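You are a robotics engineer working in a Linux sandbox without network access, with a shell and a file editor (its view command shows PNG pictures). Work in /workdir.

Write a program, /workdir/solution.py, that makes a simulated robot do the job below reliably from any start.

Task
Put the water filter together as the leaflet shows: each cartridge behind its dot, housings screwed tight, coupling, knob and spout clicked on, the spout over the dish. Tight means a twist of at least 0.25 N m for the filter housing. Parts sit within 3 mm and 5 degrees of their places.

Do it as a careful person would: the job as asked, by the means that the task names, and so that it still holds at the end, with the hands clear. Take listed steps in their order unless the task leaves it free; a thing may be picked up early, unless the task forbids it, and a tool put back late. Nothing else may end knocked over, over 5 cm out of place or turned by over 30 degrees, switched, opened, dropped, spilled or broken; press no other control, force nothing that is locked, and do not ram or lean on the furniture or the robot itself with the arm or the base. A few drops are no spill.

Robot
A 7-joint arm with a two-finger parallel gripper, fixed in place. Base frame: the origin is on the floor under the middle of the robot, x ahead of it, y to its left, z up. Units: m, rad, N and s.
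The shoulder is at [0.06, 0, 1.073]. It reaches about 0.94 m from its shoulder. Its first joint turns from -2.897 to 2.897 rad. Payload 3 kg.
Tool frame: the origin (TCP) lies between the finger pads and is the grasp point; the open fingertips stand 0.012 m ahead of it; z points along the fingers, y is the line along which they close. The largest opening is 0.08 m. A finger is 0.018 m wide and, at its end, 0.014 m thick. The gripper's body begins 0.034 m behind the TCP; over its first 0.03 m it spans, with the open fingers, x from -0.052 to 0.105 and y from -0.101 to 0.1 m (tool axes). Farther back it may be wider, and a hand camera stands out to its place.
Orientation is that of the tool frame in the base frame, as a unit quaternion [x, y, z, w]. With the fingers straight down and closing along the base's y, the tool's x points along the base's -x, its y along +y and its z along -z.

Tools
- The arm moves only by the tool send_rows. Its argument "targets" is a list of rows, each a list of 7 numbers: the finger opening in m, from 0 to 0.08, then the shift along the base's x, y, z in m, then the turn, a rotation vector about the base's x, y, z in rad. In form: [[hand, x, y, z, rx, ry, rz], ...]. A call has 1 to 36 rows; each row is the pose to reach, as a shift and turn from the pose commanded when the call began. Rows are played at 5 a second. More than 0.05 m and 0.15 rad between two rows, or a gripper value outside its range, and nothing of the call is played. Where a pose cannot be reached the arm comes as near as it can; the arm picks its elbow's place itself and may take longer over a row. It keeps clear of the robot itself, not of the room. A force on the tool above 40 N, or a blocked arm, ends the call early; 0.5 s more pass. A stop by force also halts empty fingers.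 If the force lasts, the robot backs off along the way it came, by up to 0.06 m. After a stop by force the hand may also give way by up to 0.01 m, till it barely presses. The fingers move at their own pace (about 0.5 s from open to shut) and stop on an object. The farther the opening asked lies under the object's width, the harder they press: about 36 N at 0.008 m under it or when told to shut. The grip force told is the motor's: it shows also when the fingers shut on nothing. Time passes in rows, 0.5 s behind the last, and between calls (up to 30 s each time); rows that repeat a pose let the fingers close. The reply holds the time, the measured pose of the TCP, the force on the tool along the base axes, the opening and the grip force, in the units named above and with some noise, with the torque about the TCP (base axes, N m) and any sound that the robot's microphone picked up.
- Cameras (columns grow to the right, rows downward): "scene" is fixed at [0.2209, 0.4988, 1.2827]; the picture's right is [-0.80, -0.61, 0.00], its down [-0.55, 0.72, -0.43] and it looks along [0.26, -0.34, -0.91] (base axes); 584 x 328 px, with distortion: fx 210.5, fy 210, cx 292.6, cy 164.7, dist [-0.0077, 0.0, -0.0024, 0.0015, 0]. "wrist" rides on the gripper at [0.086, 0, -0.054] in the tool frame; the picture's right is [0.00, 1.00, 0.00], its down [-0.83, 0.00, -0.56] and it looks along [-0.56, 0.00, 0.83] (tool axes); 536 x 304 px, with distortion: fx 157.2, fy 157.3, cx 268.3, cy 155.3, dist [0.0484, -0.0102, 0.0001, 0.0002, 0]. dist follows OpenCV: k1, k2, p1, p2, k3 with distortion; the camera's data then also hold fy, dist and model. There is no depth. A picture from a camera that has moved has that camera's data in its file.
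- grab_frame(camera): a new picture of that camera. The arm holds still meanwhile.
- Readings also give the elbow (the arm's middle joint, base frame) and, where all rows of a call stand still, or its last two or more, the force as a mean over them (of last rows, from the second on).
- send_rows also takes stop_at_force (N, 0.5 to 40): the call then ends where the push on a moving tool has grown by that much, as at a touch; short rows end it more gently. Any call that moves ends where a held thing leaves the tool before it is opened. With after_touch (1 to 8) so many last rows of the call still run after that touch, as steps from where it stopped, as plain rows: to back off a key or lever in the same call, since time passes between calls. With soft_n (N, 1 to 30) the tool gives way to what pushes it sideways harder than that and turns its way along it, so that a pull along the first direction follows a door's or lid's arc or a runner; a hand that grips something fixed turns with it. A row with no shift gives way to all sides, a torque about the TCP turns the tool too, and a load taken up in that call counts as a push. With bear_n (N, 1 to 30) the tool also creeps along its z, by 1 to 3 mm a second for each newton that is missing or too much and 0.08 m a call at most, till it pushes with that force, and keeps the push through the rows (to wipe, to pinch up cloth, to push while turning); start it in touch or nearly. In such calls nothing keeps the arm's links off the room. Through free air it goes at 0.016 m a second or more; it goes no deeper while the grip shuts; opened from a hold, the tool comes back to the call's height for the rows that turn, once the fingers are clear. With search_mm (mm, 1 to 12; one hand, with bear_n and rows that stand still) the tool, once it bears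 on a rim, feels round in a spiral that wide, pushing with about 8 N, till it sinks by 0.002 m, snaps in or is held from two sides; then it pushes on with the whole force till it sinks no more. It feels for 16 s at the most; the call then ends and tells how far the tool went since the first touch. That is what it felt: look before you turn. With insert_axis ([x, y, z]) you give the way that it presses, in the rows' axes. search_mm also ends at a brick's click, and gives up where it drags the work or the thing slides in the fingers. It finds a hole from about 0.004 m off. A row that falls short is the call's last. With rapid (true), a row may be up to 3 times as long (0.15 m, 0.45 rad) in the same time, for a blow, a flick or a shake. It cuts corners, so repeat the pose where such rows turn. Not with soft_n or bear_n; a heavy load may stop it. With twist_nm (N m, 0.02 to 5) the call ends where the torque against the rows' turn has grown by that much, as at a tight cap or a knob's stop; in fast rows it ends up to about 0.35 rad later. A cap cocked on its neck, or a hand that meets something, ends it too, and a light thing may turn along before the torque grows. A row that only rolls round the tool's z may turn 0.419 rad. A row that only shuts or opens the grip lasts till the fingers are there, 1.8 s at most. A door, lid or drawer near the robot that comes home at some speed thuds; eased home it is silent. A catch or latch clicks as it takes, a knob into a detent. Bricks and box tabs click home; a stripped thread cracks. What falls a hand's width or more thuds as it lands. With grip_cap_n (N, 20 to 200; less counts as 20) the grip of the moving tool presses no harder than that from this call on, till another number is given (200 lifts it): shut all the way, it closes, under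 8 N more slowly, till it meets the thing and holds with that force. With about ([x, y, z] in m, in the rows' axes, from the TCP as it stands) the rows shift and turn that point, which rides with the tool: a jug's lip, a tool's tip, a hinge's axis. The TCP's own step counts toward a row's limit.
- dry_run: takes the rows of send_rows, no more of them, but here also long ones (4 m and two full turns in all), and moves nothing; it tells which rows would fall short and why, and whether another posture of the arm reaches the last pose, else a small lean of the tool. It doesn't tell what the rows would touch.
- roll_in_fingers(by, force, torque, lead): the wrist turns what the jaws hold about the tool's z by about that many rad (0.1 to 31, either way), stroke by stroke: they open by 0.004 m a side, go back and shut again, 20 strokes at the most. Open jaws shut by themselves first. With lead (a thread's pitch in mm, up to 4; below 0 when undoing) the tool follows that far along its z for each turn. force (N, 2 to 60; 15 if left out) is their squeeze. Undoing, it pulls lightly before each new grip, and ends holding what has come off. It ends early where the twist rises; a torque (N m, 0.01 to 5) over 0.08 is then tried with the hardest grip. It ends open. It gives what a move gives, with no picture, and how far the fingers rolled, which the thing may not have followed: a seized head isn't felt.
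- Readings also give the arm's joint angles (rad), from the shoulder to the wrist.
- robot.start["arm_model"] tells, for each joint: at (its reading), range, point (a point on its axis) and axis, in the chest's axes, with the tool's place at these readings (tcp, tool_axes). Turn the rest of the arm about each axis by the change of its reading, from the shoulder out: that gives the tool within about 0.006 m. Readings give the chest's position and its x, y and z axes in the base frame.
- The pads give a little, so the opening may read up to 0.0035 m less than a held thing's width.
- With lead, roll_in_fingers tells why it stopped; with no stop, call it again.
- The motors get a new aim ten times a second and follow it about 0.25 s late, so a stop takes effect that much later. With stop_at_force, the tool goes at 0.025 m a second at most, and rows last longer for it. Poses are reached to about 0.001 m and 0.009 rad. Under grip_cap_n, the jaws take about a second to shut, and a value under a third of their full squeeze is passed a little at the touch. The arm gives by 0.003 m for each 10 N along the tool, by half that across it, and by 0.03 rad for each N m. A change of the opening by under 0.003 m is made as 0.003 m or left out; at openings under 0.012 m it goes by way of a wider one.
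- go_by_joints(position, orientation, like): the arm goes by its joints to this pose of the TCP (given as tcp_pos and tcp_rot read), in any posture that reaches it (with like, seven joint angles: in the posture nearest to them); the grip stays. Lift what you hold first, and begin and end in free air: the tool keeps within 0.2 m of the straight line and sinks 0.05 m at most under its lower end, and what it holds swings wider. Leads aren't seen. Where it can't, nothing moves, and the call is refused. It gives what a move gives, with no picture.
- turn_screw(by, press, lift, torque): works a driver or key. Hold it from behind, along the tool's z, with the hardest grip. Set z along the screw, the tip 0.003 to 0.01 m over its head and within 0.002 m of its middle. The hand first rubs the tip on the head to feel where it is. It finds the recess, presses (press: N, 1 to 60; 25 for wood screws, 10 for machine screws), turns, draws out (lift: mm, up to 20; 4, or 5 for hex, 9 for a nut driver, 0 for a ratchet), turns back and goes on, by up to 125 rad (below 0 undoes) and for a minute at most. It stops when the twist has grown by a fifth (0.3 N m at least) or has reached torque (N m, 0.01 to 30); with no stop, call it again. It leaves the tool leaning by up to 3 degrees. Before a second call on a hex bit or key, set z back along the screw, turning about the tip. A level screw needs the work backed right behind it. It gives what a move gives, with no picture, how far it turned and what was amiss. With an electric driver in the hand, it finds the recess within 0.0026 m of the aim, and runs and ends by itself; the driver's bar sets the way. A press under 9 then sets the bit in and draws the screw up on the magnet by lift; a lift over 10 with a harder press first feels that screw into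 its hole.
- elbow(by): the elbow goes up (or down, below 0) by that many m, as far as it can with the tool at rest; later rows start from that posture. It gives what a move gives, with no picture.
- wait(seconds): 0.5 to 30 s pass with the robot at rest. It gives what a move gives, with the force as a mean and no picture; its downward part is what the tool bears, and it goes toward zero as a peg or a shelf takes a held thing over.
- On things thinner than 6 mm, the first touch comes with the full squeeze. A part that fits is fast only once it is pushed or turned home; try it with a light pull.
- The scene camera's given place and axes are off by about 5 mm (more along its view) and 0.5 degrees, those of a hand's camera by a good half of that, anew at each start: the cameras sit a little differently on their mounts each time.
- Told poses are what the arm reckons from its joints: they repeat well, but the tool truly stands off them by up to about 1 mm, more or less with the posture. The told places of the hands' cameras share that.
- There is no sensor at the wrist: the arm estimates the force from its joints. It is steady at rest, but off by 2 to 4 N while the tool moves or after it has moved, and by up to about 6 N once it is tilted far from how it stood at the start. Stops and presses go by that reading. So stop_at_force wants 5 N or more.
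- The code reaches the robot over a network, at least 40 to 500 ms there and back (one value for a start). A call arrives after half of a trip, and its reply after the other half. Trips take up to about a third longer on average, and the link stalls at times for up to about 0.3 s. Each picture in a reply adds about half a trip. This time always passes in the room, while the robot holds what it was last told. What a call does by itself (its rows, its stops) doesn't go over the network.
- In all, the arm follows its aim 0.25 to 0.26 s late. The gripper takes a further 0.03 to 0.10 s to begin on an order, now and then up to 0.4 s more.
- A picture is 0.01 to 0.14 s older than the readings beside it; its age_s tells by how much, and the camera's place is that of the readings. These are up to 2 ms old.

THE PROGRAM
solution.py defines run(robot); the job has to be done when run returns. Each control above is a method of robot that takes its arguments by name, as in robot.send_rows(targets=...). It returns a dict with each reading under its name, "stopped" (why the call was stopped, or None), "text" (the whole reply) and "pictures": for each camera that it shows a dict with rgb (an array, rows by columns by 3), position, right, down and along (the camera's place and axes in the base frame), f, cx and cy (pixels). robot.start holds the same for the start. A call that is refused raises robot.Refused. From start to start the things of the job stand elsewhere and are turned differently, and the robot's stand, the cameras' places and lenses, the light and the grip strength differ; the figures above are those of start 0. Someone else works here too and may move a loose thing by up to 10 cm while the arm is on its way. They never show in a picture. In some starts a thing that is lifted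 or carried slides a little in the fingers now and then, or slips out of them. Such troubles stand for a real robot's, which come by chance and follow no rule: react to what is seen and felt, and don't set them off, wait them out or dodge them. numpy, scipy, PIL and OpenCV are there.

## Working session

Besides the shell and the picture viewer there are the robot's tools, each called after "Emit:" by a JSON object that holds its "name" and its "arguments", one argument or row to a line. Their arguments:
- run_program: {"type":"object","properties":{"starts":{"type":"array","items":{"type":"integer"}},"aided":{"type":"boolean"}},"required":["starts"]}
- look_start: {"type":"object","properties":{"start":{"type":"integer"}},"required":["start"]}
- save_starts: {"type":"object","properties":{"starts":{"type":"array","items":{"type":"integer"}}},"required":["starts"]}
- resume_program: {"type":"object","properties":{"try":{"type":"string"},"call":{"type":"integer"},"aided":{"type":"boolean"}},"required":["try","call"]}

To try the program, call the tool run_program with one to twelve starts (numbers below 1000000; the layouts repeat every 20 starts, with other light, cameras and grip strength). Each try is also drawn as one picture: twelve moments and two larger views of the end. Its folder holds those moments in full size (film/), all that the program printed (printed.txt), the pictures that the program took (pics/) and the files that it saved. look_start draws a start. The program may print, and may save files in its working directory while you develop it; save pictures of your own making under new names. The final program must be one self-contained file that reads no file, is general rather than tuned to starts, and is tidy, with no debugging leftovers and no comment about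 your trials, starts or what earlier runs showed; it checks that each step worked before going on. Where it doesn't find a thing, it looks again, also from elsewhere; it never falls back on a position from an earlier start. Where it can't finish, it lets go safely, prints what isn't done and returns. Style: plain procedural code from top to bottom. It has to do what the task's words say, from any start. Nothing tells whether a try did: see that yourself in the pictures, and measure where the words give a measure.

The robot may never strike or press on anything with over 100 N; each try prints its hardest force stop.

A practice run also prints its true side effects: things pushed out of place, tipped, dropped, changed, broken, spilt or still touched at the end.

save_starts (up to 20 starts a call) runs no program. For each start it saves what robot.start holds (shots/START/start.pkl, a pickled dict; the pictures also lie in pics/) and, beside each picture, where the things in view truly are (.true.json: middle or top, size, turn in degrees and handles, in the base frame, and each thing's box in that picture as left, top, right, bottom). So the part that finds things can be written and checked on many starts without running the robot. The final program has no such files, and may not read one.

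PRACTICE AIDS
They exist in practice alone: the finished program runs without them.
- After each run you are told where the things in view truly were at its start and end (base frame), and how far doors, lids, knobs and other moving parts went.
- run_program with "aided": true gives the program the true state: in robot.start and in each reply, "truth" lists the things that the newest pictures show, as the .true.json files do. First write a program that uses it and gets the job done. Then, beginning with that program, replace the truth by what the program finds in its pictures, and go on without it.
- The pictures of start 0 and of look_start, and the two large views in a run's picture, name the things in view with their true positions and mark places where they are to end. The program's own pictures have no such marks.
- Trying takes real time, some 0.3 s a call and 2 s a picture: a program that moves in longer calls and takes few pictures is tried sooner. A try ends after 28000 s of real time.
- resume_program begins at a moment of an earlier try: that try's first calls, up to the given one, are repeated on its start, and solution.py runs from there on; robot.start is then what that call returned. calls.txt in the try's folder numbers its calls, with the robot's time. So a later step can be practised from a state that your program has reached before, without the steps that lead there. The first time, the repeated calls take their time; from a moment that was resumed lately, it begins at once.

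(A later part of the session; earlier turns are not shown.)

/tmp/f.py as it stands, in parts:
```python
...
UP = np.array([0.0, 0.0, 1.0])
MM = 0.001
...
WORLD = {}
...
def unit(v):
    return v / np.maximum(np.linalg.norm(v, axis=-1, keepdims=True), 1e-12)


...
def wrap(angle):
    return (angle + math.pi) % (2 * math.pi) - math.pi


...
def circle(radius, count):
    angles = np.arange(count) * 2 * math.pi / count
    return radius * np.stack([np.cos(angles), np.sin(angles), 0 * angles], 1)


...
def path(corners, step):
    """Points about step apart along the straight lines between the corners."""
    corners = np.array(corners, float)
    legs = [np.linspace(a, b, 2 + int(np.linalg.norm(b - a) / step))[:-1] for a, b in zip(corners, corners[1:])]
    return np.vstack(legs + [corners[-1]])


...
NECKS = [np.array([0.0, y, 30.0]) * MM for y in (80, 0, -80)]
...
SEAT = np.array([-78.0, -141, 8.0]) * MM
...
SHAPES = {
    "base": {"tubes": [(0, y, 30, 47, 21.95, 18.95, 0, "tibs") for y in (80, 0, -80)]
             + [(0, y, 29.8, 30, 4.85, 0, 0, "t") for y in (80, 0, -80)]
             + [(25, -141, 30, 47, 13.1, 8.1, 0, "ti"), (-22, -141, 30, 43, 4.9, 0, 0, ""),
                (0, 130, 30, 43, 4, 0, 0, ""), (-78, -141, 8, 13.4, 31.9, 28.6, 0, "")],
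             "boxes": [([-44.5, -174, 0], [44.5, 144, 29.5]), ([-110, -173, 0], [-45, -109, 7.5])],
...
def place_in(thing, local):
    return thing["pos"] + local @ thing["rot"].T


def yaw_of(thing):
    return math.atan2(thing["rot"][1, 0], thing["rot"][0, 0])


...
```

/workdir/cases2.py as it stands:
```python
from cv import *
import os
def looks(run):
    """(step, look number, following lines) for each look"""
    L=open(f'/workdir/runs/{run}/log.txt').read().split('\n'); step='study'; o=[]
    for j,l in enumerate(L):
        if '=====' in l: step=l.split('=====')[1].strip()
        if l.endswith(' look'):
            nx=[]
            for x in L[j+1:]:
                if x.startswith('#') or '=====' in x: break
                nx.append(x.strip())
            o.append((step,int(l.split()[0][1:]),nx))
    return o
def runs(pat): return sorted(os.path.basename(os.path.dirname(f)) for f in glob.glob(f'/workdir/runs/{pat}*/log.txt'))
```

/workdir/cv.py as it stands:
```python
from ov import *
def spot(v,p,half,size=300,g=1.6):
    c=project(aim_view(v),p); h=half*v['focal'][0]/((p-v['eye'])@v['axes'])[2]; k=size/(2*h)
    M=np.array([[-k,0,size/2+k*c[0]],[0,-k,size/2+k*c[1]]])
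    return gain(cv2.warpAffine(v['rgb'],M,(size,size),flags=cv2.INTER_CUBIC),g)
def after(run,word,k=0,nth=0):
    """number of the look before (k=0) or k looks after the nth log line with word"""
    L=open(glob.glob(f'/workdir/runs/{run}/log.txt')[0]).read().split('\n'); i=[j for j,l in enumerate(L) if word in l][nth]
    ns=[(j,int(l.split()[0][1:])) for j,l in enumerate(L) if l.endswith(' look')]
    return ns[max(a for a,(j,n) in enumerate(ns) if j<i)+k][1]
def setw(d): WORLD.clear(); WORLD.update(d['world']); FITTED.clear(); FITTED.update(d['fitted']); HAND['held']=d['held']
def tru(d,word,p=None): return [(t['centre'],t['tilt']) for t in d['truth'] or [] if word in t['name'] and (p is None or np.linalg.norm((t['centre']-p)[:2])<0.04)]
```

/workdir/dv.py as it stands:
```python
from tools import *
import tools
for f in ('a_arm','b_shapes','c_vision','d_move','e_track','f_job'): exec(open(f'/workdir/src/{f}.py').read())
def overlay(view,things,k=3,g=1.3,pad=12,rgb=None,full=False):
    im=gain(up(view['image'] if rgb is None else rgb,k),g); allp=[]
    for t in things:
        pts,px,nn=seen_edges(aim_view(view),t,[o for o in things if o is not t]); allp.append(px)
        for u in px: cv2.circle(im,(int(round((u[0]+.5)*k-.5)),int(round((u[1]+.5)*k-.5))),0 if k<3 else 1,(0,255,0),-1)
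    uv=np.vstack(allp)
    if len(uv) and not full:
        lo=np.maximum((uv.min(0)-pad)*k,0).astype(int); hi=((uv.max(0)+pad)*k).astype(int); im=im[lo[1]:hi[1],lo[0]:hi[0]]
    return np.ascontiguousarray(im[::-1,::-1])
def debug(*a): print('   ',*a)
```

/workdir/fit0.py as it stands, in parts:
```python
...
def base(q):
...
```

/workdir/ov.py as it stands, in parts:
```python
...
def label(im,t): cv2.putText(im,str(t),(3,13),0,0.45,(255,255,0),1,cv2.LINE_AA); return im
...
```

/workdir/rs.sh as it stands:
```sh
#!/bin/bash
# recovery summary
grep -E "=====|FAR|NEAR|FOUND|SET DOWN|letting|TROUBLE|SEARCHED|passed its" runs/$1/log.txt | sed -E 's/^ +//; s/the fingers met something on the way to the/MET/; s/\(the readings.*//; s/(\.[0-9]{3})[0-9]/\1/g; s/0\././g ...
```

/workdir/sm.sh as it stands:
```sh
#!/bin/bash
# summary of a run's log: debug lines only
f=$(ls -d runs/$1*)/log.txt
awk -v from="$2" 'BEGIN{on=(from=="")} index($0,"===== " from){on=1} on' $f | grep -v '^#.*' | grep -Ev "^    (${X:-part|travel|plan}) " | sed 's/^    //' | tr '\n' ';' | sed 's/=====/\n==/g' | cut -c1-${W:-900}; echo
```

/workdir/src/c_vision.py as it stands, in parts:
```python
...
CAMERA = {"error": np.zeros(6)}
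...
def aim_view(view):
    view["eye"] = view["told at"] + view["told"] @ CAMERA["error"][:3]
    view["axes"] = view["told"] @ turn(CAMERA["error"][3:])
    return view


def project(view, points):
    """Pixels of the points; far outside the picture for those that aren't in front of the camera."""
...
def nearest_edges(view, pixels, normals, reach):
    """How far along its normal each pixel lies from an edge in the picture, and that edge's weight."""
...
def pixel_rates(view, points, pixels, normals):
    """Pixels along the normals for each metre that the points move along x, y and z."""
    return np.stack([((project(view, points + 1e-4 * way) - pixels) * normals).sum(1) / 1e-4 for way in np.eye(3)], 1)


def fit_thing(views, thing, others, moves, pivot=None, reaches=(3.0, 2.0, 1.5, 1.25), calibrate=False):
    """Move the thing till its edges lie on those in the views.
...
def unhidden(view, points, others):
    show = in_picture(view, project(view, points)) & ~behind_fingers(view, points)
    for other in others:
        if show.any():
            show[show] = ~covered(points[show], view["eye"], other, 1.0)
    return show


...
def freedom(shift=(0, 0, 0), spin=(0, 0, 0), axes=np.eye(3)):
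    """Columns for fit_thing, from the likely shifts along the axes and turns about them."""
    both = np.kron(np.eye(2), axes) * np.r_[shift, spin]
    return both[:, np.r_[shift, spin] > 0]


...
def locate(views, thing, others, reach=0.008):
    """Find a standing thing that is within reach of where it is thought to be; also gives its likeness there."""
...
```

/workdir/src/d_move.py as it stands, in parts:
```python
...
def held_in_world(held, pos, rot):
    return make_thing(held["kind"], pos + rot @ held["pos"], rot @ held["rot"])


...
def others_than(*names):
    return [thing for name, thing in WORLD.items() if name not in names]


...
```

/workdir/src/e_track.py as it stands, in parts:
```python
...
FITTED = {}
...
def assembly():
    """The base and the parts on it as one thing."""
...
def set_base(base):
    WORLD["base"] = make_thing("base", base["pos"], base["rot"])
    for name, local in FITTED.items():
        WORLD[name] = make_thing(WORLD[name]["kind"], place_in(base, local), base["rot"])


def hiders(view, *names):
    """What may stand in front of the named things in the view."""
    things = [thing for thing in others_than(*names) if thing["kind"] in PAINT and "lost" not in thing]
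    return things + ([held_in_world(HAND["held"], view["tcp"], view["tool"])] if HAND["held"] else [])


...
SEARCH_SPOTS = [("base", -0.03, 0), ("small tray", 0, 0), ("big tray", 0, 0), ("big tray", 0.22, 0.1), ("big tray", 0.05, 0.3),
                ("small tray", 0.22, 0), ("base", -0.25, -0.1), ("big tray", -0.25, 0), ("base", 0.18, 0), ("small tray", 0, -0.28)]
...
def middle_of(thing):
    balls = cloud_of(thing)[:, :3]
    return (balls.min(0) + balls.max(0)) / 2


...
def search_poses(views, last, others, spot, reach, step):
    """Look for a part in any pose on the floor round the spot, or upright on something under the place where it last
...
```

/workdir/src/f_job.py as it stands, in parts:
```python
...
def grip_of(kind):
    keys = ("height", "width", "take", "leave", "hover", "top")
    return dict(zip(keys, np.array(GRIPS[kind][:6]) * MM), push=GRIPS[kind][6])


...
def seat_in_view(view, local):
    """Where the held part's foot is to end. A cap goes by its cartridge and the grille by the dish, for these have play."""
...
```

View /workdir/v/a.png

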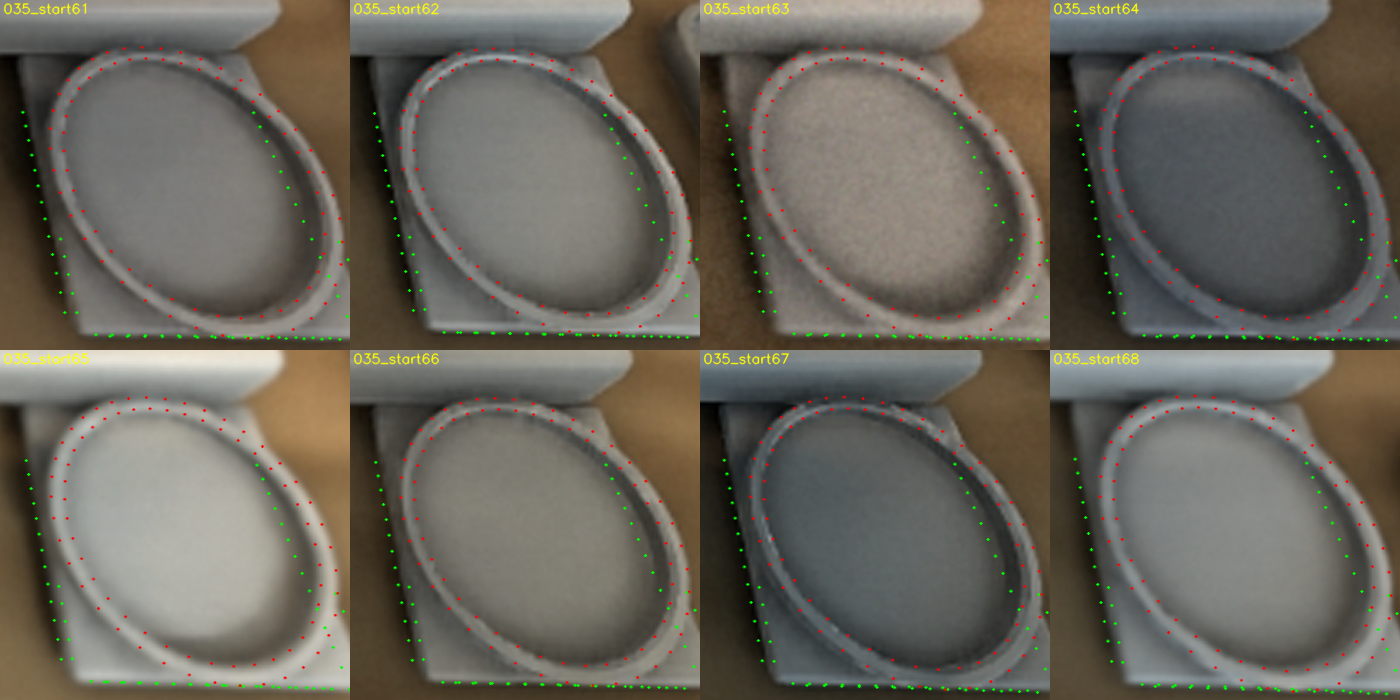

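```bash
cd /workdir && cat > t.py <<'EOF'
from cases2 import *
import collections
lines={'front top':([-110,-167,8],[-110,-115,8],[1,0,0]),'front foot':([-110,-167,0],[-110,-115,0],[1,0,0]),
       'right top':([-106,-173,8],[-90,-173,8],[0,1,0]),'left top':([-106,-109,8],[-90,-109,8],[0,1,0]),
       'body foot':([-44.6,-100,0],[-44.6,130,0],[1,0,0]),'body top':([-44.6,-100,30],[-44.6,130,30],[1,0,0])}
res=collections.defaultdict(list); ims=[]
for run in runs('03[345]'):
    ls=looks(run)
    for step in ('dish','grille'):
        low=[n for s,n,nx in ls if s==step and any(x.startswith('miss') for x in nx)]
        if not low: continue
        v,d=V(run,low[0]); setw(d); base=WORLD['base']
        if abs(wrap(math.atan2(-v['tool'][0,1],v['tool'][1,1])-yaw_of(base)))>0.3: continue
        for name,(a,b,way) in lines.items():
            P=place_in(base,path([a,b],2)*MM); P=P[unhidden(v,P,hiders(v,'base'))]
            if len(P)<4: continue
            px=project(v,P); run_=unit(project(v,P+1e-4*base['rot']@unit(np.array(b,float)-a))-px); nn=np.stack([-run_[:,1],run_[:,0]],1)
            rate=pixel_rates(v,P,px,nn)@base['rot']@np.array(way)*MM
            off,w=nearest_edges(v,px,nn,2.5)
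            res[step,name].append((np.median(off/rate),w.mean(),np.abs(rate).mean()))
        if step=='grille' and len(ims)<8:
            p=place_in(base,SEAT)+base['rot']@[-0.015,0,0]; size=350; half=0.04
            im=spot(v,p,half,size,1.1); c=project(v,p); h=half*v['focal'][0]/((p-v['eye'])@v['axes'])[2]; k=size/(2*h)
            for a,b,_ in lines.values():
                for u in project(v,place_in(base,path([a,b],4)*MM)): cv2.circle(im,tuple(np.round((size/2-k*(u-c))*16).astype(int).tolist()),14,(0,255,0),-1,cv2.LINE_AA,4)
            ims.append(label(im,run))
for k,r in res.items():
    r=np.array(r); print(k,len(r),'median %.2f sd %.2f weight %.2f px/mm %.2f'%(np.median(r[:,0]),r[:,0].std(),r[:,1].mean(),r[:,2].mean()))
out(ims,4)
EOF
python t.py
```

```text
('dish', 'front top') 28 median 0.64 sd 0.95 weight 0.59 px/mm 1.26
('dish', 'front foot') 28 median -0.33 sd 1.18 weight 0.85 px/mm 1.23
('dish', 'right top') 28 median 0.75 sd 0.40 weight 1.00 px/mm 1.44
('dish', 'left top') 28 median -0.49 sd 0.38 weight 0.95 px/mm 1.39
('dish', 'body foot') 28 median -0.68 sd 1.40 weight 0.84 px/mm 0.66
('dish', 'body top') 28 median -1.03 sd 2.32 weight 0.26 px/mm 0.63
('grille', 'front top') 28 median 0.68 sd 1.18 weight 0.63 px/mm 1.25
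('grille', 'front foot') 28 median 1.24 sd 1.21 weight 0.92 px/mm 1.22
('grille', 'right top') 28 median 0.41 sd 0.47 weight 0.96 px/mm 1.35
('grille', 'left top') 28 median -0.75 sd 0.48 weight 0.96 px/mm 1.33
('grille', 'body foot') 28 median -0.99 sd 1.26 weight 0.79 px/mm 0.68
('grille', 'body top') 28 median -2.64 sd 1.90 weight 0.33 px/mm 0.67
```

View /workdir/v/a.png

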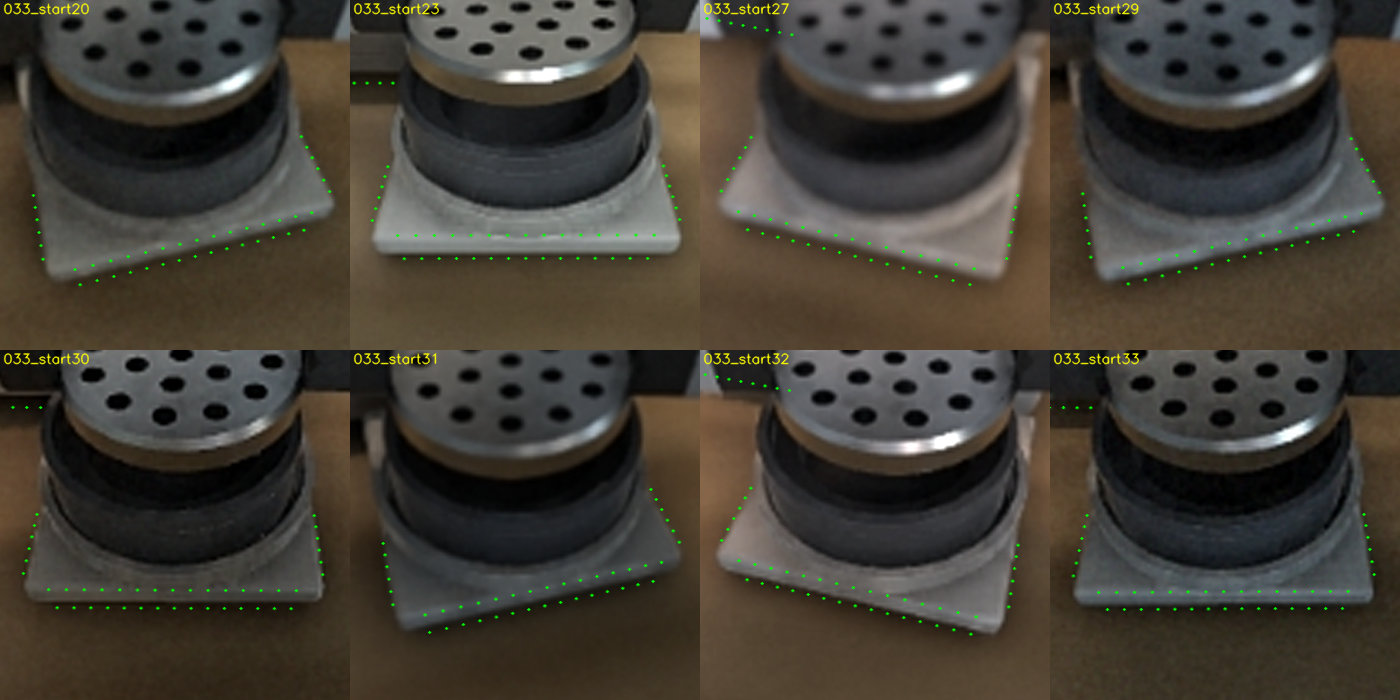

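```bash
cd /workdir && cat > t.py <<'EOF'
from cases2 import *
import collections, copy
def debug(*a): pass
import dv; dv.debug=debug
S0=copy.deepcopy(SHAPES['base']); D0=copy.deepcopy(SHAPES['dish'])
PL=[(path([[-109,-169,0.3],[-109,-113,0.3]],2.5),0.0)]+[(path([[-106,y,8],[-88,y,8]],2),0.0) for y in (-172.4,-109.6)]
data=[]
for run in runs('03[345]'):
    ls=looks(run)
    for step in ('dish','grille'):
        low=[n for s,n,nx in ls if s==step and any(x.startswith('miss') for x in nx)]
        if not low: continue
        _,d0=V(run,low[0])
        fin=[n for s,n,nx in ls if s=='grille' and any(x.startswith('miss') for x in nx)]
        for n in low[:3]:
            v,d=V(run,n); 
            if step=='grille': t=tru(d,'dish')
            else:
                t=tru(V(run,fin[0])[1],'dish') if fin else []; aim_view(v)
            if t: data.append((run,step,v,d,d0,np.array(t[0][0])))
def variant(tag,plate,search,edges='tibs',inner='i',sig=0.01):
    SHAPES['base'].update(copy.deepcopy(S0)); SHAPES['dish'].update(copy.deepcopy(D0))
    if plate:
        SHAPES['base']['wires']=S0['wires']+PL; SHAPES['base']['boxes'][1]=([-108.5,-172,0],[-45,-110,7.5])
    T=SHAPES['dish']['tubes']; T[0]=T[0][:7]+(edges,); T[1]=T[1][:7]+(inner,); T[2]=T[2][:7]+('t' if inner else '',)
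    E=collections.defaultdict(list)
    for run,step,v,d,d0,t in data:
        setw(d); CAMERA['error']=d['err']; aim_view(v); set_base(d0['world']['base'])
        before,others=assembly(),hiders(v,'base',*FITTED)
        if search is None: b=before
        elif search: b,sc=locate([v],before,others,0.004)
        else: b=fit_thing([v],before,others,freedom((sig,sig,0),(0,0,5*sig)))
        set_base(b); seat=seat_in_view(v,SEAT+0.014*UP) if step=='grille' and search is not None else place_in(b,SEAT)
        E[step].append(np.r_[((seat-t)@v['tool'])[:2]*1e3])
    print(tag.ljust(22),*['%s mean %s sd %s max %s |'%(s,np.round(np.mean(e,0),2),np.round(np.std(e,0),2),np.round(np.abs(e-np.mean(e,0)).max(0),1)) for s,e in E.items()])
print(len(data))
variant('top view only',0,None); variant('now',0,1); variant('plate',1,1); variant('plate nosearch',1,0); variant('plate nosearch 1mm',1,0,sig=0.001)
variant('plate, no inner',1,1,'tibs',''); variant('plate, ts',1,1,'tis',''); variant('plate, ts nosearch',1,0,'tis','',0.002)
EOF
time python t.py 2>&1 | grep -v bearer; for k in dish grille knob coupling seal sediment carbon ceramic cap; do echo -n "$k: "; grep -h "over seat $k" runs/03[345]*/log.txt | awk '{print $NF}' | sort -n | awk '{a[NR]=$1} END{print NR,a[1],a[2],a[3],a[4],a[int(NR/2)]}'; done; for r in runs/03[35]*; do awk '/=====/{on=($0~/grille/)} on&&/    gap/{printf "%s ",$NF}' $r/log.txt; done
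```

```text
93
top view only          dish mean [ 0.63 -0.3 ] sd [1.62 0.79] max [3.6 2.2] | grille mean [ 0.77 -0.27] sd [1.78 0.72] max [3.9 1.9] |
now                    dish mean [0.94 0.47] sd [1.43 0.83] max [4.2 2.7] | grille mean [-0.36  0.17] sd [1.52 0.74] max [4.1 2. ] |
plate                  dish mean [-0.26 -0.15] sd [1.42 0.93] max [2.7 2.5] | grille mean [-0.34  0.12] sd [1.35 0.77] max [3.1 2. ] |
plate nosearch         dish mean [-0.26 -0.16] sd [1.42 0.93] max [2.7 2.5] | grille mean [-0.27  0.1 ] sd [1.28 0.7 ] max [3.  1.9] |
plate nosearch 1mm     dish mean [-0.22 -0.17] sd [1.43 0.94] max [2.7 2.5] | grille mean [-0.26  0.1 ] sd [1.26 0.7 ] max [3.  1.9] |
plate, no inner        dish mean [-0.26 -0.15] sd [1.42 0.93] max [2.7 2.5] | grille mean [-0.42  0.15] sd [1.42 0.8 ] max [4.  2.2] |
plate, ts              dish mean [-0.26 -0.15] sd [1.42 0.93] max [2.7 2.5] | grille mean [-0.42  0.11] sd [1.38 0.78] max [3.1 2.3] |
plate, ts nosearch     dish mean [-0.25 -0.16] sd [1.42 0.93] max [2.7 2.5] | grille mean [-0.32  0.09] sd [1.3  0.71] max [3.  1.9] |
dish: 30 0.51 0.55 0.56 0.56 0.6
grille: 36 0.21 0.38 0.41 0.44 0.55
knob: 29 0.63 0.64 0.65 0.65 0.68
coupling: 28 0.63 0.64 0.66 0.66 0.7
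seal: 153 0.49 0.5 0.58 0.59 0.71
sediment: 26 0.29 0.34 0.34 0.35 0.43
carbon: 27 0.27 0.38 0.39 0.41 0.49
ceramic: 26 0.3 0.41 0.41 0.42 0.49
cap: 116 0.52 0.56 0.57 0.58 0.68
0.1876 0.8804 -0.05419 -0.1888 0.108 -0.004857 0.2686 0.2048 0.1685 -0.1669 0.04164 0.2831 0.8871 0.2681 0.5081 0.6764 0.1854 0.2662 -0.07019 0.6148 0.6476 2.619 0.06495 0.44 
real	1m4.110s
user	1m1.943s
sys	0m1.847s
```

```bash
cd /workdir && python - <<'EOF'
s=open('t.py').read()
s=s.replace("if t: data.append((run,step,v,d,d0,np.array(t[0][0])))","""h=tru(d,step)
            if t and h:
                est=held_in_world(d['held'],v['tcp'],v['tool']); data.append((run,step,v,d,d0,np.array(t[0][0])-h[0][0]+place_in(est,UP*grip_of(step)['top']/2)))""")
s=s.replace("for s,e in E.items()])","for s,e in E.items()]); return E")
s+="""
E=variant('plate nosearch 2mm',1,0,sig=0.002)
for step in E:
    print(step,[(r[0][-2:],np.round(e,1).tolist()) for r,e in zip([r for r in data if r[1]==step],E[step]) if np.linalg.norm(e)>1.3])
"""
open('t.py','w').write(s)
EOF
python t.py 2>&1 | grep -v bearer
```

```text
93
top view only          dish mean [ 0.36 -0.52] sd [1.4  0.84] max [3.3 2.9] | grille mean [ 0.37 -0.32] sd [1.62 0.59] max [5.1 1.7] |
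now                    dish mean [0.67 0.25] sd [1.12 0.82] max [3.9 3.4] | grille mean [-0.76  0.13] sd [1.61 0.58] max [4.9 1.6] |
plate                  dish mean [-0.53 -0.38] sd [1.12 0.91] max [2.3 3.2] | grille mean [-0.73  0.08] sd [1.41 0.7 ] max [3.3 3. ] |
plate nosearch         dish mean [-0.53 -0.38] sd [1.12 0.91] max [2.3 3.2] | grille mean [-0.67  0.05] sd [1.35 0.49] max [3.4 1. ] |
plate nosearch 1mm     dish mean [-0.49 -0.39] sd [1.13 0.92] max [2.3 3.2] | grille mean [-0.65  0.05] sd [1.34 0.49] max [3.4 1. ] |
plate, no inner        dish mean [-0.53 -0.38] sd [1.12 0.91] max [2.3 3.2] | grille mean [-0.82  0.11] sd [1.53 0.75] max [4.8 3.2] |
plate, ts              dish mean [-0.53 -0.38] sd [1.12 0.91] max [2.3 3.2] | grille mean [-0.82  0.06] sd [1.49 0.73] max [3.3 3.2] |
plate, ts nosearch     dish mean [-0.52 -0.38] sd [1.12 0.91] max [2.3 3.2] | grille mean [-0.72  0.05] sd [1.37 0.49] max [3.4 1.1] |
plate nosearch 2mm     dish mean [-0.52 -0.38] sd [1.12 0.91] max [2.3 3.2] | grille mean [-0.66  0.06] sd [1.35 0.49] max [3.4 1. ] |
dish [('20', [-1.2, -0.9]), ('20', [-1.5, -1.1]), ('27', [-1.3, -1.5]), ('27', [-1.1, -1.2]), ('31', [-2.8, 0.3]), ('32', [1.6, -1.4]), ('35', [0.8, 1.2]), ('37', [-2.0, -0.1]), ('37', [-2.0, -0.9]), ('38', [-2.5, 0.3]), ('38', [-1.5, -0.0]), ('38', [-2.7, 0.3]), ('47', [-1.6, 2.8]), ('49', [0.0, -1.5]), ('61', [-1.3, -0.5]), ('61', [-1.4, -0.6]), ('62', [0.7, 1.2]), ('64', [0.4, -2.0]), ('64', [0.0, -2.0]), ('65', [-1.8, -0.8]), ('65', [-1.9, -1.1]), ('66', [1.7, -0.9]), ('74', [0.9, -1.3])]
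grille [('35', [-1.4, 0.5]), ('41', [-1.3, -0.2]), ('41', [-1.3, -0.3]), ('59', [1.6, 0.4]), ('59', [2.2, 0.1]), ('63', [-3.1, 1.0]), ('63', [-2.7, 0.7]), ('64', [-1.4, -0.6]), ('64', [-1.5, -0.7]), ('66', [-2.9, 0.3]), ('68', [-2.4, 0.3]), ('68', [-2.5, 0.3]), ('69', [-1.6, 0.7]), ('69', [-2.0, 0.5]), ('74', [-3.2, 0.4]), ('74', [-4.1, 0.2]), ('74', [-3.3, 0.4]), ('76', [-1.4, -0.1])]
```

```bash
cd /workdir && cat > t2.py <<'EOF'
from cases2 import *
import re
for run in runs('03[35]'):
    ls=looks(run); o=run[-2:]
    for step in ('dish','grille','coupling','cap 1'):
        g=[(n,x) for s,n,nx in ls if s==step for x in nx if x.startswith('grip')]
        low=[(n,nx) for s,n,nx in ls if s==step and any(x.startswith('miss') for x in nx)]
        if not g or not low: continue
        v,d=V(run,g[-1][0]); lean=math.atan2(-v['tool'][2,0],-v['tool'][2,2])
        T=lambda x:(re.findall(r'T\[([^\]]*)\]',x) or [''])[0]
        o+=' | %s l%+.1f g%s h%s'%(step[:2],lean,T(g[-1][1]).ljust(14),T(low[-1][1][0]).ljust(14))
        if step=='grille':
            v,d=V(run,low[-1][0]); setw(d); b=locate([v],assembly(),hiders(v,'base',*FITTED),0.004)[0]
            o+=' s'+str(np.round((tru(d,'dish')[0][0]-place_in(b,SEAT+UP*0.009))@v['tool']*1e3,1).tolist()).replace(' ','').ljust(16)
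    print(o[:150])
EOF
python t2.py
```

```text
20 | di l+0.0 g-1.3,-0.9,0.3  h0.2,0.9,-0.5   | gr l-0.0 g1.3,1.0,0.2    h0.2,1.1,-0.2   s[0.2,1.7,0.0]    | co l+0.0 g1.6,0.8,0.3    h-0.6,1.1,0.2   
23 | di l+0.2 g-1.9,0.7,0.3   h-1.5,-0.5,0.3  | gr l+0.2 g-0.6,-0.9,0.3  h-1.3,-0.8,0.4  s[-1.4,-0.9,0.3]  | co l+0.0 g-0.1,0.1,0.1   h-0.9,-0.4,-0.2 
27 | di l-0.0 g1.0,-1.2,-0.1  h1.6,-1.2,-0.5  | gr l-0.0 g0.3,-1.9,-0.1  h1.9,-1.5,-0.1  s[0.8,-0.9,0.0]   | co l-0.0 g1.3,-1.0,-0.1  h1.3,-0.6,-0.4  
29 | di l+0.0 g0.5,1.1,-1.1   h0.6,1.2,-0.9   | gr l-0.0 g-0.0,0.9,-0.1  h0.6,0.6,-0.1   s[0.7,0.1,-0.0]   | co l-0.0 g1.5,-0.0,-0.2  h-0.8,1.1,0.0   
30 | di l+0.0 g-1.5,0.6,0.1   h-2.1,0.2,0.0   | gr l-0.0 g-1.6,0.6,-0.1  h-2.3,1.0,-0.3  s[-2.5,0.4,-0.0]  | co l+0.0 g-1.8,0.2,0.0   h-1.7,-0.7,0.3  
31 | di l-0.2 g0.0,-0.4,0.1   h0.0,0.8,-0.1   | gr l-0.0 g-0.2,0.2,-0.0  h0.4,0.1,0.4    s[0.6,-0.8,0.0]   | co l+0.0 g0.6,-0.7,-0.1  h-1.2,0.5,0.5   
32 | di l+0.2 g0.2,-2.0,-0.7  h2.0,-0.9,-0.4  | gr l+0.0 g1.7,-0.7,0.0   h1.9,-0.2,-0.2  s[0.8,0.0,-0.0]   | co l+0.0 g1.6,-1.7,-0.4  h0.8,0.8,-0.2   
33 | di l+0.0 g-1.7,-0.0,0.2  h-1.5,0.2,0.5   | gr l-0.0 g-1.8,0.2,0.1   h-1.6,0.2,-0.2  s[-1.3,0.8,0.0]   | co l-0.0 g-1.5,0.4,0.2   h-1.0,-1.6,0.1  
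35 | di l+0.2 g0.3,-0.9,-0.1  h-0.9,0.4,0.1   | gr l+0.4 g0.8,0.1,-1.1   h1.3,0.9,-0.5   s[1.5,-0.3,-0.6]  | co l+0.0 g0.5,-0.9,0.1   h-0.4,0.3,0.0   
37 | di l+0.0 g-0.7,0.4,0.4   h-0.7,-0.1,-0.2 | gr l-0.0 g-0.1,-0.1,-0.1 h-0.1,0.5,0.1   s[0.1,-0.2,-0.0]  | co l+0.0 g-0.7,0.1,0.0   h-0.2,0.5,0.5   
38 | di l+0.0 g-0.4,-0.3,0.4  h-0.5,-0.0,0.5  | gr l-0.0 g-0.9,-0.1,0.5  h0.4,0.3,0.9    s[0.8,-0.3,-0.0]  | co l+0.0 g-0.1,-0.7,0.4  h0.1,0.8,-0.0   
39 | di l+0.0 g0.0,-0.7,0.1   h-0.1,-0.6,-0.2 | gr l-0.2 g0.3,-0.9,-0.0  h0.2,-0.2,-0.2  s[0.8,-0.0,0.2]   | co l-0.0 g-0.2,0.8,0.1   h-0.4,0.0,-0.0  
61 | di l+0.0 g0.1,0.1,-0.1   h0.4,-0.3,-0.5  | gr l+0.0 g-1.0,-0.0,0.0  h-0.1,-0.6,0.4  s[0.3,-0.4,0.0]   | co l+0.0 g-0.2,-0.2,0.2  h0.5,-0.4,-0.1  
62 | di l+0.2 g-1.2,-1.2,0.1  h0.1,-0.8,-0.2  | gr l+0.2 g0.4,0.5,-0.3   h1.0,-1.3,-0.3  s[0.5,-1.1,-0.1]  | co l-0.0 g-0.4,-1.4,-0.1 h1.0,-0.2,0.3   
63 | di l+0.2 g-1.0,-1.5,0.0  h1.0,-1.2,-0.4  | gr l+0.4 g-0.1,1.1,-0.3  h-0.3,-1.2,0.1  s[0.4,-1.7,-0.2]  | co l-0.0 g-1.0,-0.7,-0.1 h0.8,0.5,-0.4   
64 | di l+0.2 g-1.2,-0.9,-0.0 h-0.5,-1.1,-0.2 | gr l+0.2 g-0.2,0.1,-0.2  h-1.2,-1.2,-0.3 s[-0.7,-0.4,0.1]  | co l+0.0 g-1.3,-0.0,-0.1 h0.3,-0.3,-0.2  
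65 | di l+0.0 g0.2,-0.1,-0.2  h-0.8,-0.7,-0.5 | gr l+0.0 g0.7,-0.7,-0.1  h-0.8,-0.6,-0.1 s[-0.3,-0.2,0.0]  | co l+0.0 g0.8,-0.6,-0.2  h0.1,-0.9,-0.5  
66 | di l+0.2 g0.0,0.5,0.3    h-0.4,0.0,-0.3  | gr l+0.4 g-2.1,-1.6,1.4  h-2.1,0.9,1.3   s[-1.3,0.6,0.5]   | co l+0.0 g1.5,0.2,0.0    h-0.2,0.0,0.2   
67 | di l+0.0 g-0.5,0.4,0.1   h-0.0,0.4,0.1   | gr l+0.0 g0.4,0.3,-0.0   h0.0,0.2,-0.1   s[0.6,0.5,-0.0]   | co l-0.0 g1.0,0.0,0.1    h-0.6,1.0,0.7   
68 | di l+0.2 g-1.3,-0.3,0.3  h-1.4,-0.4,0.6  | gr l+0.4 g-1.5,-0.1,0.5  h-2.1,0.1,0.4   s[-1.9,0.4,0.8]   | co l-0.0 g-0.4,0.5,0.0   h-1.1,-0.7,0.4  
69 | di l+0.2 g-0.6,-0.7,-0.2 h-0.9,0.3,0.1   | gr l+0.2 g-1.0,-0.6,0.1  h-1.1,-0.2,0.1  s[-0.2,-0.8,0.0]  | co l-0.0 g0.6,-0.4,-0.4  h-0.4,-0.0,0.3  
74 | di l+0.2 g1.4,-0.3,-0.6  h1.8,-0.3,-0.5  | gr l+0.2 g-0.2,-0.1,0.2  h-1.1,0.1,1.7   s[3.4,0.1,-0.9]   | co l-0.0 g0.9,-1.1,0.1   h1.5,-0.1,0.3   
76 | di l+0.2 g-0.1,-1.4,-0.2 h0.5,-0.2,0.1   | gr l+0.2 g-0.9,0.5,0.2   h0.5,-0.3,0.0   s[1.0,-0.2,-0.2]  | co l+0.0 g-0.6,-0.5,0.1  h1.4,0.7,0.2    
79 | di l+0.0 g-0.7,-0.4,-0.1 h-0.2,0.0,0.3   | gr l-0.2 g-0.1,0.5,-0.3  h-0.1,0.3,-0.0  s[-0.3,0.2,-0.1]  | co l+0.0 g0.2,-0.4,-0.1  h0.5,-0.6,-0.3  
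```

```bash
cd /workdir && cat > t2.py <<'EOF'
from cases2 import *
run='035_start68'
ls=[(s,n,nx) for s,n,nx in looks(run) if s=='seal 3']
L=open(f'runs/{run}/log.txt').read().split('\n'); i=[j for j,l in enumerate(L) if 'seal 3 slipped' in l][0]
print('\n'.join(x[:150] for x in L[i-6:i+1])); print([n for s,n,nx in ls])
n0=after(run,'seal 3 slipped',1); ns=[n for s,n,nx in ls if n>=n0]
ims=[]
for k in range(0,9,3):
    views=[V(run,n)[0] for n in ns[k:k+3]]; _,d=V(run,ns[k+2]); setw(d); last=WORLD['seal 3']; t=place_in(WORLD['base'],NECKS[2])
    spots=[middle_of(last)] + sorted((place_in(WORLD[tray], np.array([x, y, 0])) for tray, x, y in SEARCH_SPOTS),key=lambda spot: np.linalg.norm(spot - last["pos"]))
    print(k,spots[k//3],t,tru(d,'seal',t))
    r=search_poses(views,last,[o for o in others_than() if 'lost' not in o],spots[k//3],0.2,0.006)
    print([(np.round(middle_of(g),3).tolist(),round(s,2)) for g,s in r[:3]])
    if k==0 or k==3: ims+=[spot(v,t,0.07,300,1.2) for v in views]
out(ims,6)
EOF
python t2.py; echo; W=1300 ./sm.sh 035_start74 "cap 1" | head -3; grep -n -B7 -A1 "TROUBLE" runs/035_start65/log.txt | cut -c1-190;  grep -n -B9 -A1 "TROUBLE" runs/035_start63/log.txt | cut -c1-150
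```

```text
#436 go_by  t783 p[0.4691, 0.4172, 0.9482] F[-0.2, 1.6, 2.9] T[-0.23, -0.24, 0.03] w0.0042 q[0.8, 0.3, -0.0, 2.1, 0.0, 0.8, -0.7] 
#437 send_  t785 p[0.4691, 0.4175, 0.9484] F[-0.3, 1.5, 1.0] T[-0.26, -0.16, 0.03] w0.0042 q 
#438 look
    held [-0.2, -0.1, 2.9] [-0.0, -0.002, -0.0] 0.22 0.78 T[-0.4,-0.1,-0.3]0
    base [0.2, 1.0] -0.16 0.68
#439 send_  t788 p[0.4685, 0.4175, 0.7815] F[0.7, 1.5, 1.0] T[-0.14, 0.02, 0.07] w0.0 q mean force: [0.78, 1.78, 0.68] | stopped in row 11: the held t
    TROUBLE the seal 3 slipped out of the fingers
[425, 427, 432, 438, 444, 447, 450, 453, 456, 459, 462, 465, 468, 471, 474, 477, 480, 483, 486, 489, 492, 495, 498, 501, 504, 507, 510, 513, 517, 520, 523, 527, 530, 533, 536, 539, 542]
0 [0.49278439 0.41398649 0.72300253] [0.49311285 0.41439567 0.75      ] [([0.494, 0.414, 0.763], 18)]
[([0.494, 0.415, 0.761], 0.15), ([0.494, 0.415, 0.76], 0.15), ([0.494, 0.413, 0.769], 0.14)]
3 [0.41145413 0.43953237 0.72      ] [0.49311285 0.41439567 0.75      ] [([0.494, 0.414, 0.763], 18)]
[([0.494, 0.414, 0.76], 0.17), ([0.495, 0.415, 0.759], 0.17), ([0.495, 0.415, 0.759], 0.16)]
6 [0.53977558 0.60576596 0.72      ] [0.49311285 0.41439567 0.75      ] [([0.494, 0.414, 0.763], 18)]
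[([0.493, 0.413, 0.761], 0.27), ([0.493, 0.413, 0.764], 0.18), ([0.493, 0.412, 0.762], 0.16)]


== cap 1;grip [0.2, -0.2, -0.0] [-0.0, 0.0, 0.0] 0.45 T[1.2,-0.6,0.2]0;held [-0.0, 0.0, -0.0] [-0.0, 0.0, 0.0] 0.45 0.47 T[0.7,0.4,0.1]0;base [1.0, 0.3] -0.09 0.52;held [0.0, 0.0, 0.1] [0.0, -0.0, 0.0] 0.47 0.47 T[0.6,0.3,0.1]0;base [-0.3, 0.1] 0.08 0.48;bearer [1.3, -0.1, -0.0];miss [2.1, 1.1, -18.1] [0.002, 0.007, -0.0];held [0.0, -0.0, 0.0] [0.0, -0.0, -0.0] 0.45 0.47 T[1.1,0.7,-0.6]0;base [0.3, -0.1] -0.05 0.46;bearer [-0.7, 0.1, -0.0];miss [-2.0, -0.5, -18.4] [0.001, -0.004, 0.0];held [-0.0, -0.0, -0.0] [0.0, -0.0, -0.0] 0.46 0.47 T[1.3,0.2,-0.7]0;base [-0.3, 0.3] -0.04 0.49;bearer [1.3, -0.2, -0.0];miss [1.6, -1.0, -18.3] [0.001, -0.004, 0.0];held [0.0, 0.0, 0.0] [-0.0, -0.0, 0.0] 0.46 0.47 T[1.2,0.5,-0.0]1;base [0.1, -0.2] 0.06 0.45;bearer [-1.2, 0.2, -0.0];miss [-1.8, 0.4, -18.0] [-0.008, -0.002, 0.0];held [-0.0, -0.0, -0.1] [-0.0, 0.0, 0.0] 0.47 0.48 T[1.5,0.1,-0.2]0;base [0.2, -0.1] -0.05 0.48;bearer [1.3, -0.1, -0.0];miss [2.7, -0.1, -17.8] [0.004, -0.002, 0.0];held [0.0, 0.0, 0.0] [0.0, -0.0, -0.0] 0.45 0.45 T[1.2,-0.3,0.2]0;base [-0.3, 0.0] 0.03 0.49;bearer [-0.7, 0.1, -0.0];miss [-2.4, 0.6, -18.2] [-0.003, 0.004, 0.0];held [0.0, 0.0, 0.0] [0.0, 0.0, -0.0] 0.47 0.47 T[0.9,0.2,-0.1]0;base [0.1, 0.1] -0 0.49;bearer [1.4, 0.4, -0.0];miss [2.1, 0.4, -18.0] [-0.002, 0.004
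== cap 1;held [-0.0, 0.0, -0.1] [0.0, 0.0, 0.0] 0.45 0.47 T[0.8,-0.2,0.4]0;base [0.3, -0.1] 0.03 0.51;held [0.0, -0.0, 0.0] [-0.0, 0.0, -0.0] 0.47 0.47 T[0.7,-0.2,-0.6]0;base [-0.4, 0.0] -0.02 0.47;bearer [1.4, 0.1, -0.0];miss [1.3, 0.6, -17.4] [-0.004, -0.005, 0.0];held [0.0, 0.0, 0.0] [-0.0, 0.0, -0.0] 0.47 0.47 T[1.3,-0.0,-0.3]0;base [-0.1, 0.2] -0.03 0.48;bearer [-0.7, 0.1, -0.0];miss [-2.5, -0.9, -18.7] [0.002, 0.001, -0.0];held [-0.0, -0.0, -0.0] [-0.0, 0.0, 0.0] 0.47 0.47 T[1.6,0.4,-0.3]0;base [0.3, -0.2] 0.02 0.47;bearer [1.3, -0.0, -0.0];miss [2.5, 0.1, -17.7] [-0.004, -0.004, 0.0];held [0.0, -0.0, 0.1] [0.0, -0.0, 0.0] 0.45 0.46 T[0.6,-0.2,0.0]0;base [-0.3, 0.2] -0.01 0.5;bearer [1.3, -0.1, -0.0];miss [0.2, -0.4, -18.0] [-0.004, -0.005, 0.0];gap -0.3836;gap after push -0.3837 False;base [0.3, -0.1] 0.18 0.49;over seat cap 1 [1.7, -0.1, 0.0] 0 0.69;
625-    travel 0 1
626-#366 go_by  t618 p[0.4757, 0.0948, 0.9488] F[0.2, -0.3, -0.5] T[0.14, 0.15, 0.04] w0.0043 q[0.2, -0.2, -0.0, 2.6, 0.0, 0.7, 0.7] 
627-#367 send_  t620 p[0.4762, 0.0949, 0.9486] F[0.5, -0.6, -0.6] T[0.12, -0.03, 0.0] w0.0043 q 
628-#368 look
629-    held [-0.0, -0.1, 0.3] [0.002, -0.001, -0.0] 0.72 0.72 T[-0.1,-0.9,0.1]0
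630-    base [-0.8, -0.2] 0.11 0.66
631-#369 send_  t624 p[0.4759, 0.0948, 0.7807] F[0.4, 0.3, 0.5] T[-0.11, -0.14, 0.06] w0.0043 q mean force: [-0.32, 0.72, 4.5] | stops so far: 1, the hardest at 40 N | stopped in row 11: the
632:    TROUBLE the arm stopped: stopped in row 11: the force on the tool passed its limit at 40 N (the readings are from after the stop); the commanded pose is now the measured one
633-    ===== seal 3
895-    part spout [-2.3, -1.9] 0.4
896-#543 send_  t749 p[0.5363, 0.0939, 0.7716] F[1.3, 0.7, 2.0] T[-0.24, 0.25, 0.03] w0.0443 q mean force: [1.41, 0.47, 2.21]
897-#544 look
898-    part cap 2 [-0.9, -0.1] 0.65
899-#545 send_  t751 p[0.5354, 0.0934, 0.7686] F[1.0, -0.1, 2.0] T[-0.11, 0.21, 0.01] w0.0443 q 
900-#546 send_  t752 p[0.5353, 0.0941, 0.7662] F[1.9, 0.2, 3.0] T[-0.13, 0.34, 0.01] w0.0443 q 
901-#547 send_ {'stop_at_force': 10} t754 p[0.5356, 0.0939, 0.7411] F[1.2, -0.2, 2.4] T[-0.09, 0.06, -0.13] w0.0443 q mean force: [1.2, -0.17, 2.32]
902-#548 send_  t755 p[0.5356, 0.0939, 0.7411] F[1.1, -0.3, 2.4] T[-0.08, 0.05, -0.14] w0.0 q mean force: [1.17, -0.21, 2.41]
903-#549 send_  t756 p[0.5356, 0.0939, 0.7411] F[1.2, -0.2, 2.4] T[-0.09, 0.06, -0.14] w0.0443 q mean force: [1.16, -0.2, 2.4]
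904:    TROUBLE the fingers didn't close on the cap 2 as they should
905-    ===== cap 2
```

View /workdir/v/a.png

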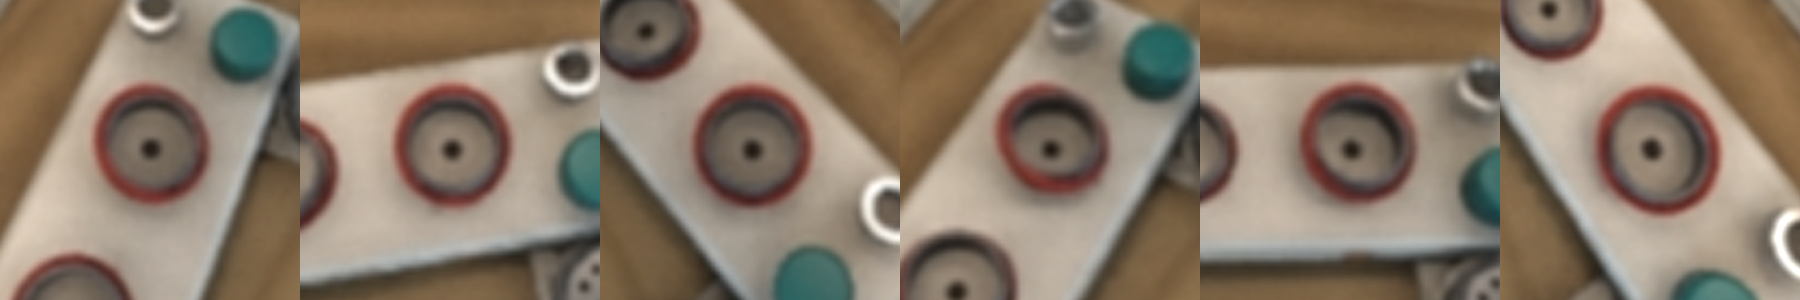

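```bash
cd /workdir && for f in runs/03[35]*/log.txt; do awk -v f=${f:5:11} '/=====/{s=$2" "$3} /passed its limit|left the tool|the held t/{sub(/\| stops so far[^|]*/,""); sub(/T\[[^]]*\]/,""); print f, s, substr($0,1,175)}' $f; done; grep -h -c "TROUBLE" runs/035*/log.txt | tr '\n' ' '; W=400 ./rs.sh 035_start61 | grep -v '^== [a-z0-9 ]*;$';  W=400 ./rs.sh 035_start63 | grep -v '^== [a-z0-9 ]*;$'; cat exp_drop.py
```

```text
033_start30 seal 2 #304 send_ {'stop_at_force': 40} t504 p[0.4831, 0.1633, 0.7661] F[1.0, 0.3, 0.8]  w0.048 q mean force: [-11.07, -5.13, 38.46] | stopped in row 3: the force on the tool passed 
033_start32 grille  #160 send_  t236 p[0.502, -0.2168, 0.9169] F[1.2, -1.8, 0.7]  w0.0 q heard: thud | stopped in row 5: the held thing left the tool; the commanded pose is now the measured one
033_start37 seal 3 #336 go_by  t452 p[0.5361, 0.2838, 0.9506] F[2.4, -4.1, 1.5]  w0.0 q[0.5, 0.2, 0.0, 2.2, 0.0, 0.8, 1.0] heard: thud | stopped: the held thing left the tool; the commanded pose
033_start39 spout  #751 send_  t1550 p[0.4767, 0.1745, 0.9233] F[-0.6, -2.3, 5.2]  w0.0118 q stops so far: 1, the hardest at 51 N | stopped in row 2: the force on the tool passed its limit at 51
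033_start39 spout      TROUBLE the arm stopped: stopped in row 2: the force on the tool passed its limit at 51 N (the readings are from after the stop); the commanded pose is now the measured on
033_start39 spout  #762 send_  t1589 p[0.4439, -0.0647, 0.8859] F[-2.3, -0.1, 3.9]  w0.0122 q stops so far: 2, the hardest at 51 N | stopped in row 3: the force on the tool passed its limit at 5
033_start39 spout      TROUBLE the arm stopped: stopped in row 3: the force on the tool passed its limit at 50 N (the readings are from after the stop); the commanded pose is now the measured on
035_start61 seal 1 #206 go_by  t353 p[0.5128, 0.249, 0.9495] F[-1.2, 1.0, 0.0]  w0.0 q[0.5, 0.1, -0.0, 2.3, 0.0, 0.8, 1.1] heard: thud | stopped: the held thing left the tool; the commanded pose
035_start64 housing 3 #736 roll_ {'by': 20, 'force': 25, 'torque': 0.42, 'lead': 3} t1122 p[0.5393, 0.382, 0.8859] F[-1.2, -1.5, 1.0]  w0.0386 q[0.5, 0.4, 0.2, 2.0, -0.1, 0.7, -0.8] stops so far: 1
035_start65 seal 3 #369 send_  t624 p[0.4759, 0.0948, 0.7807] F[0.4, 0.3, 0.5]  w0.0043 q mean force: [-0.32, 0.72, 4.5] | stopped in row 11: the force on the tool passed its limit at 40 N (the 
035_start65 seal 3     TROUBLE the arm stopped: stopped in row 11: the force on the tool passed its limit at 40 N (the readings are from after the stop); the commanded pose is now the measured o
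035_start67 seal 3 #346 send_ {'stop_at_force': 10} t479 p[0.4327, 0.1731, 0.781] F[-0.5, -0.2, 0.2]  w0.0357 q stops so far: 1, the hardest at 40 N | stopped in row 9: the force on the tool pas
035_start68 seal 1 #196 send_  t329 p[0.3758, 0.4891, 0.7997] F[0.5, 2.6, -0.6]  w0.0 q stopped in row 9: the held thing left the tool; the commanded pose is now the measured one
035_start68 seal 2 #341 go_by  t612 p[0.2277, 0.5361, 0.9486] F[9.2, 0.0, 1.6]  w0.0 q[1.3, 0.2, 0.0, 2.2, -0.0, 0.8, 0.2] heard: thud | stopped: the held thing left the tool; the commanded pose
035_start68 seal 3 #439 send_  t788 p[0.4685, 0.4175, 0.7815] F[0.7, 1.5, 1.0]  w0.0 q mean force: [0.78, 1.78, 0.68] | stopped in row 11: the held thing left the tool; the commanded pose is now
035_start74 grille  #241 send_ {'stop_at_force': 40} t347 p[0.5056, 0.0127, 0.7642] F[-3.3, 0.7, 11.4]  w0.0 q mean force: [-10.68, -0.8, 38.24] | stopped in row 3: the force on the tool passed i
035_start74 seal 1 #259 send_  t374 p[0.3434, 0.5573, 0.9471] F[1.1, 0.1, -1.3]  w0.0 q heard: thud | stopped in row 6: the held thing left the tool; the commanded pose is now the measured one
035_start74 seal 2 #437 send_  t675 p[0.5739, 0.1766, 0.7906] F[0.6, -1.3, -1.8]  w0.0 q stops so far: 1, the hardest at 42 N | stopped in row 9: the held thing left the tool; the commanded pose
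035_start74 sediment  #620 send_  t972 p[0.4301, 0.4202, 0.8495] F[0.6, 0.3, -1.7]  w0.0 q stops so far: 1, the hardest at 42 N | stopped in row 5: the held thing left the tool; the commanded pose 
035_start79 seal 3 #323 send_ {'stop_at_force': 10} t453 p[0.4415, 0.2341, 0.7808] F[-0.1, -1.2, -0.3]  w0.0328 q stops so far: 1, the hardest at 40 N | stopped in row 8: the force on the tool p
1 0 1 0 1 0 0 4 0 5 0 0 
== seal 1;TROUBLE the seal 1 slipped out of the fingers;
== seal 1;FAR seal 1 [.645,.404,.725] 0 .474 [([.646,.406,.722],0)];NEAR seal 1 [.646,.406,.722] 1 .769 [([.646,.406,.722],0)];FOUND seal 1 [.646,.406,.72] 0;


== cap 2;TROUBLE the fingers didn't close on the cap 2 as they should;
== cap 2;NEAR cap 2 [.535,.087,.862] 0 .164 [([.591,.161,.733],0)];FAR cap 2 [.591,.163,.733] 2 .646 [([.591,.161,.733],0)];NEAR cap 2 [.591,.163,.733] 1 .659 [([.591,.161,.733],0)];FOUND cap 2 [.590,.162,.724] 0;


TAP = ("dish", "knob", "coupling", "grille", "spout")
SUBSET.update({0: ("knob", "coupling"), 1: ("dish", "grille", "seal"), 2: CARTRIDGES, 14: CARTRIDGES, 8: CARTRIDGES, 4: ("housing",), 16: ("housing",), 12: 1, 5: TAP, 7: TAP, 9: TAP, 19: TAP})
DROPS = {0: ["knob", "knob", "coupling", "coupling"], 1: ["dish", "seal 1", "seal 2", "seal 3"], 2: list(CARTRIDGES), 14: list(CARTRIDGES), 8: list(CARTRIDGES), 4: ["housing 1", "housing 2", "housing 3"],
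         16: ["housing 1", "housing 2", "housing 3"], 12: ["cap 2", "cap 2"], 5: ["spout"], 7: ["spout", "coupling"], 9: ["spout", "grille"], 19: ["spout", "knob"]}
DEV["cap"] = 1400
RNG = []
real_put = put
def put(robot, local):
    name, drops = HAND["held"]["name"], DROPS.get(DEV["layout"], [])
    if name not in drops:
        return real_put(robot, local)
    drops.remove(name)
    if not RNG: RNG.append(np.random.default_rng(DEV["layout"] + 200))
    rng = RNG[0]
    go_clear(robot)
    way = (place_in(WORLD["base"], local) - HAND["pos"]) * [1, 1, 0]; part = rng.choice([0.0, 0.1, 0.25, 0.5]); n = max(2, int(np.linalg.norm(way) * part / 0.025))
    rows = [[0.0, *(way * part * (i + 1) / n).tolist(), 0, 0, 0] for i in range(n)]
    rows += [[0.08, *(way * part * (n + 1 + (i > 0)) / n).tolist(), 0, 0, 0] for i in range(5)]
    held, HAND["held"], HAND["opening"] = HAND["held"], None, 0.08
    note(robot.send_rows(targets=rows))
    thing = held_in_world(held, HAND["pos"], HAND["rot"])
    WORLD[name] = dict(thing, pos=np.r_[thing["pos"][:2], TABLE], lost="fallen")
    raise Trouble("DROPPED on purpose")
```

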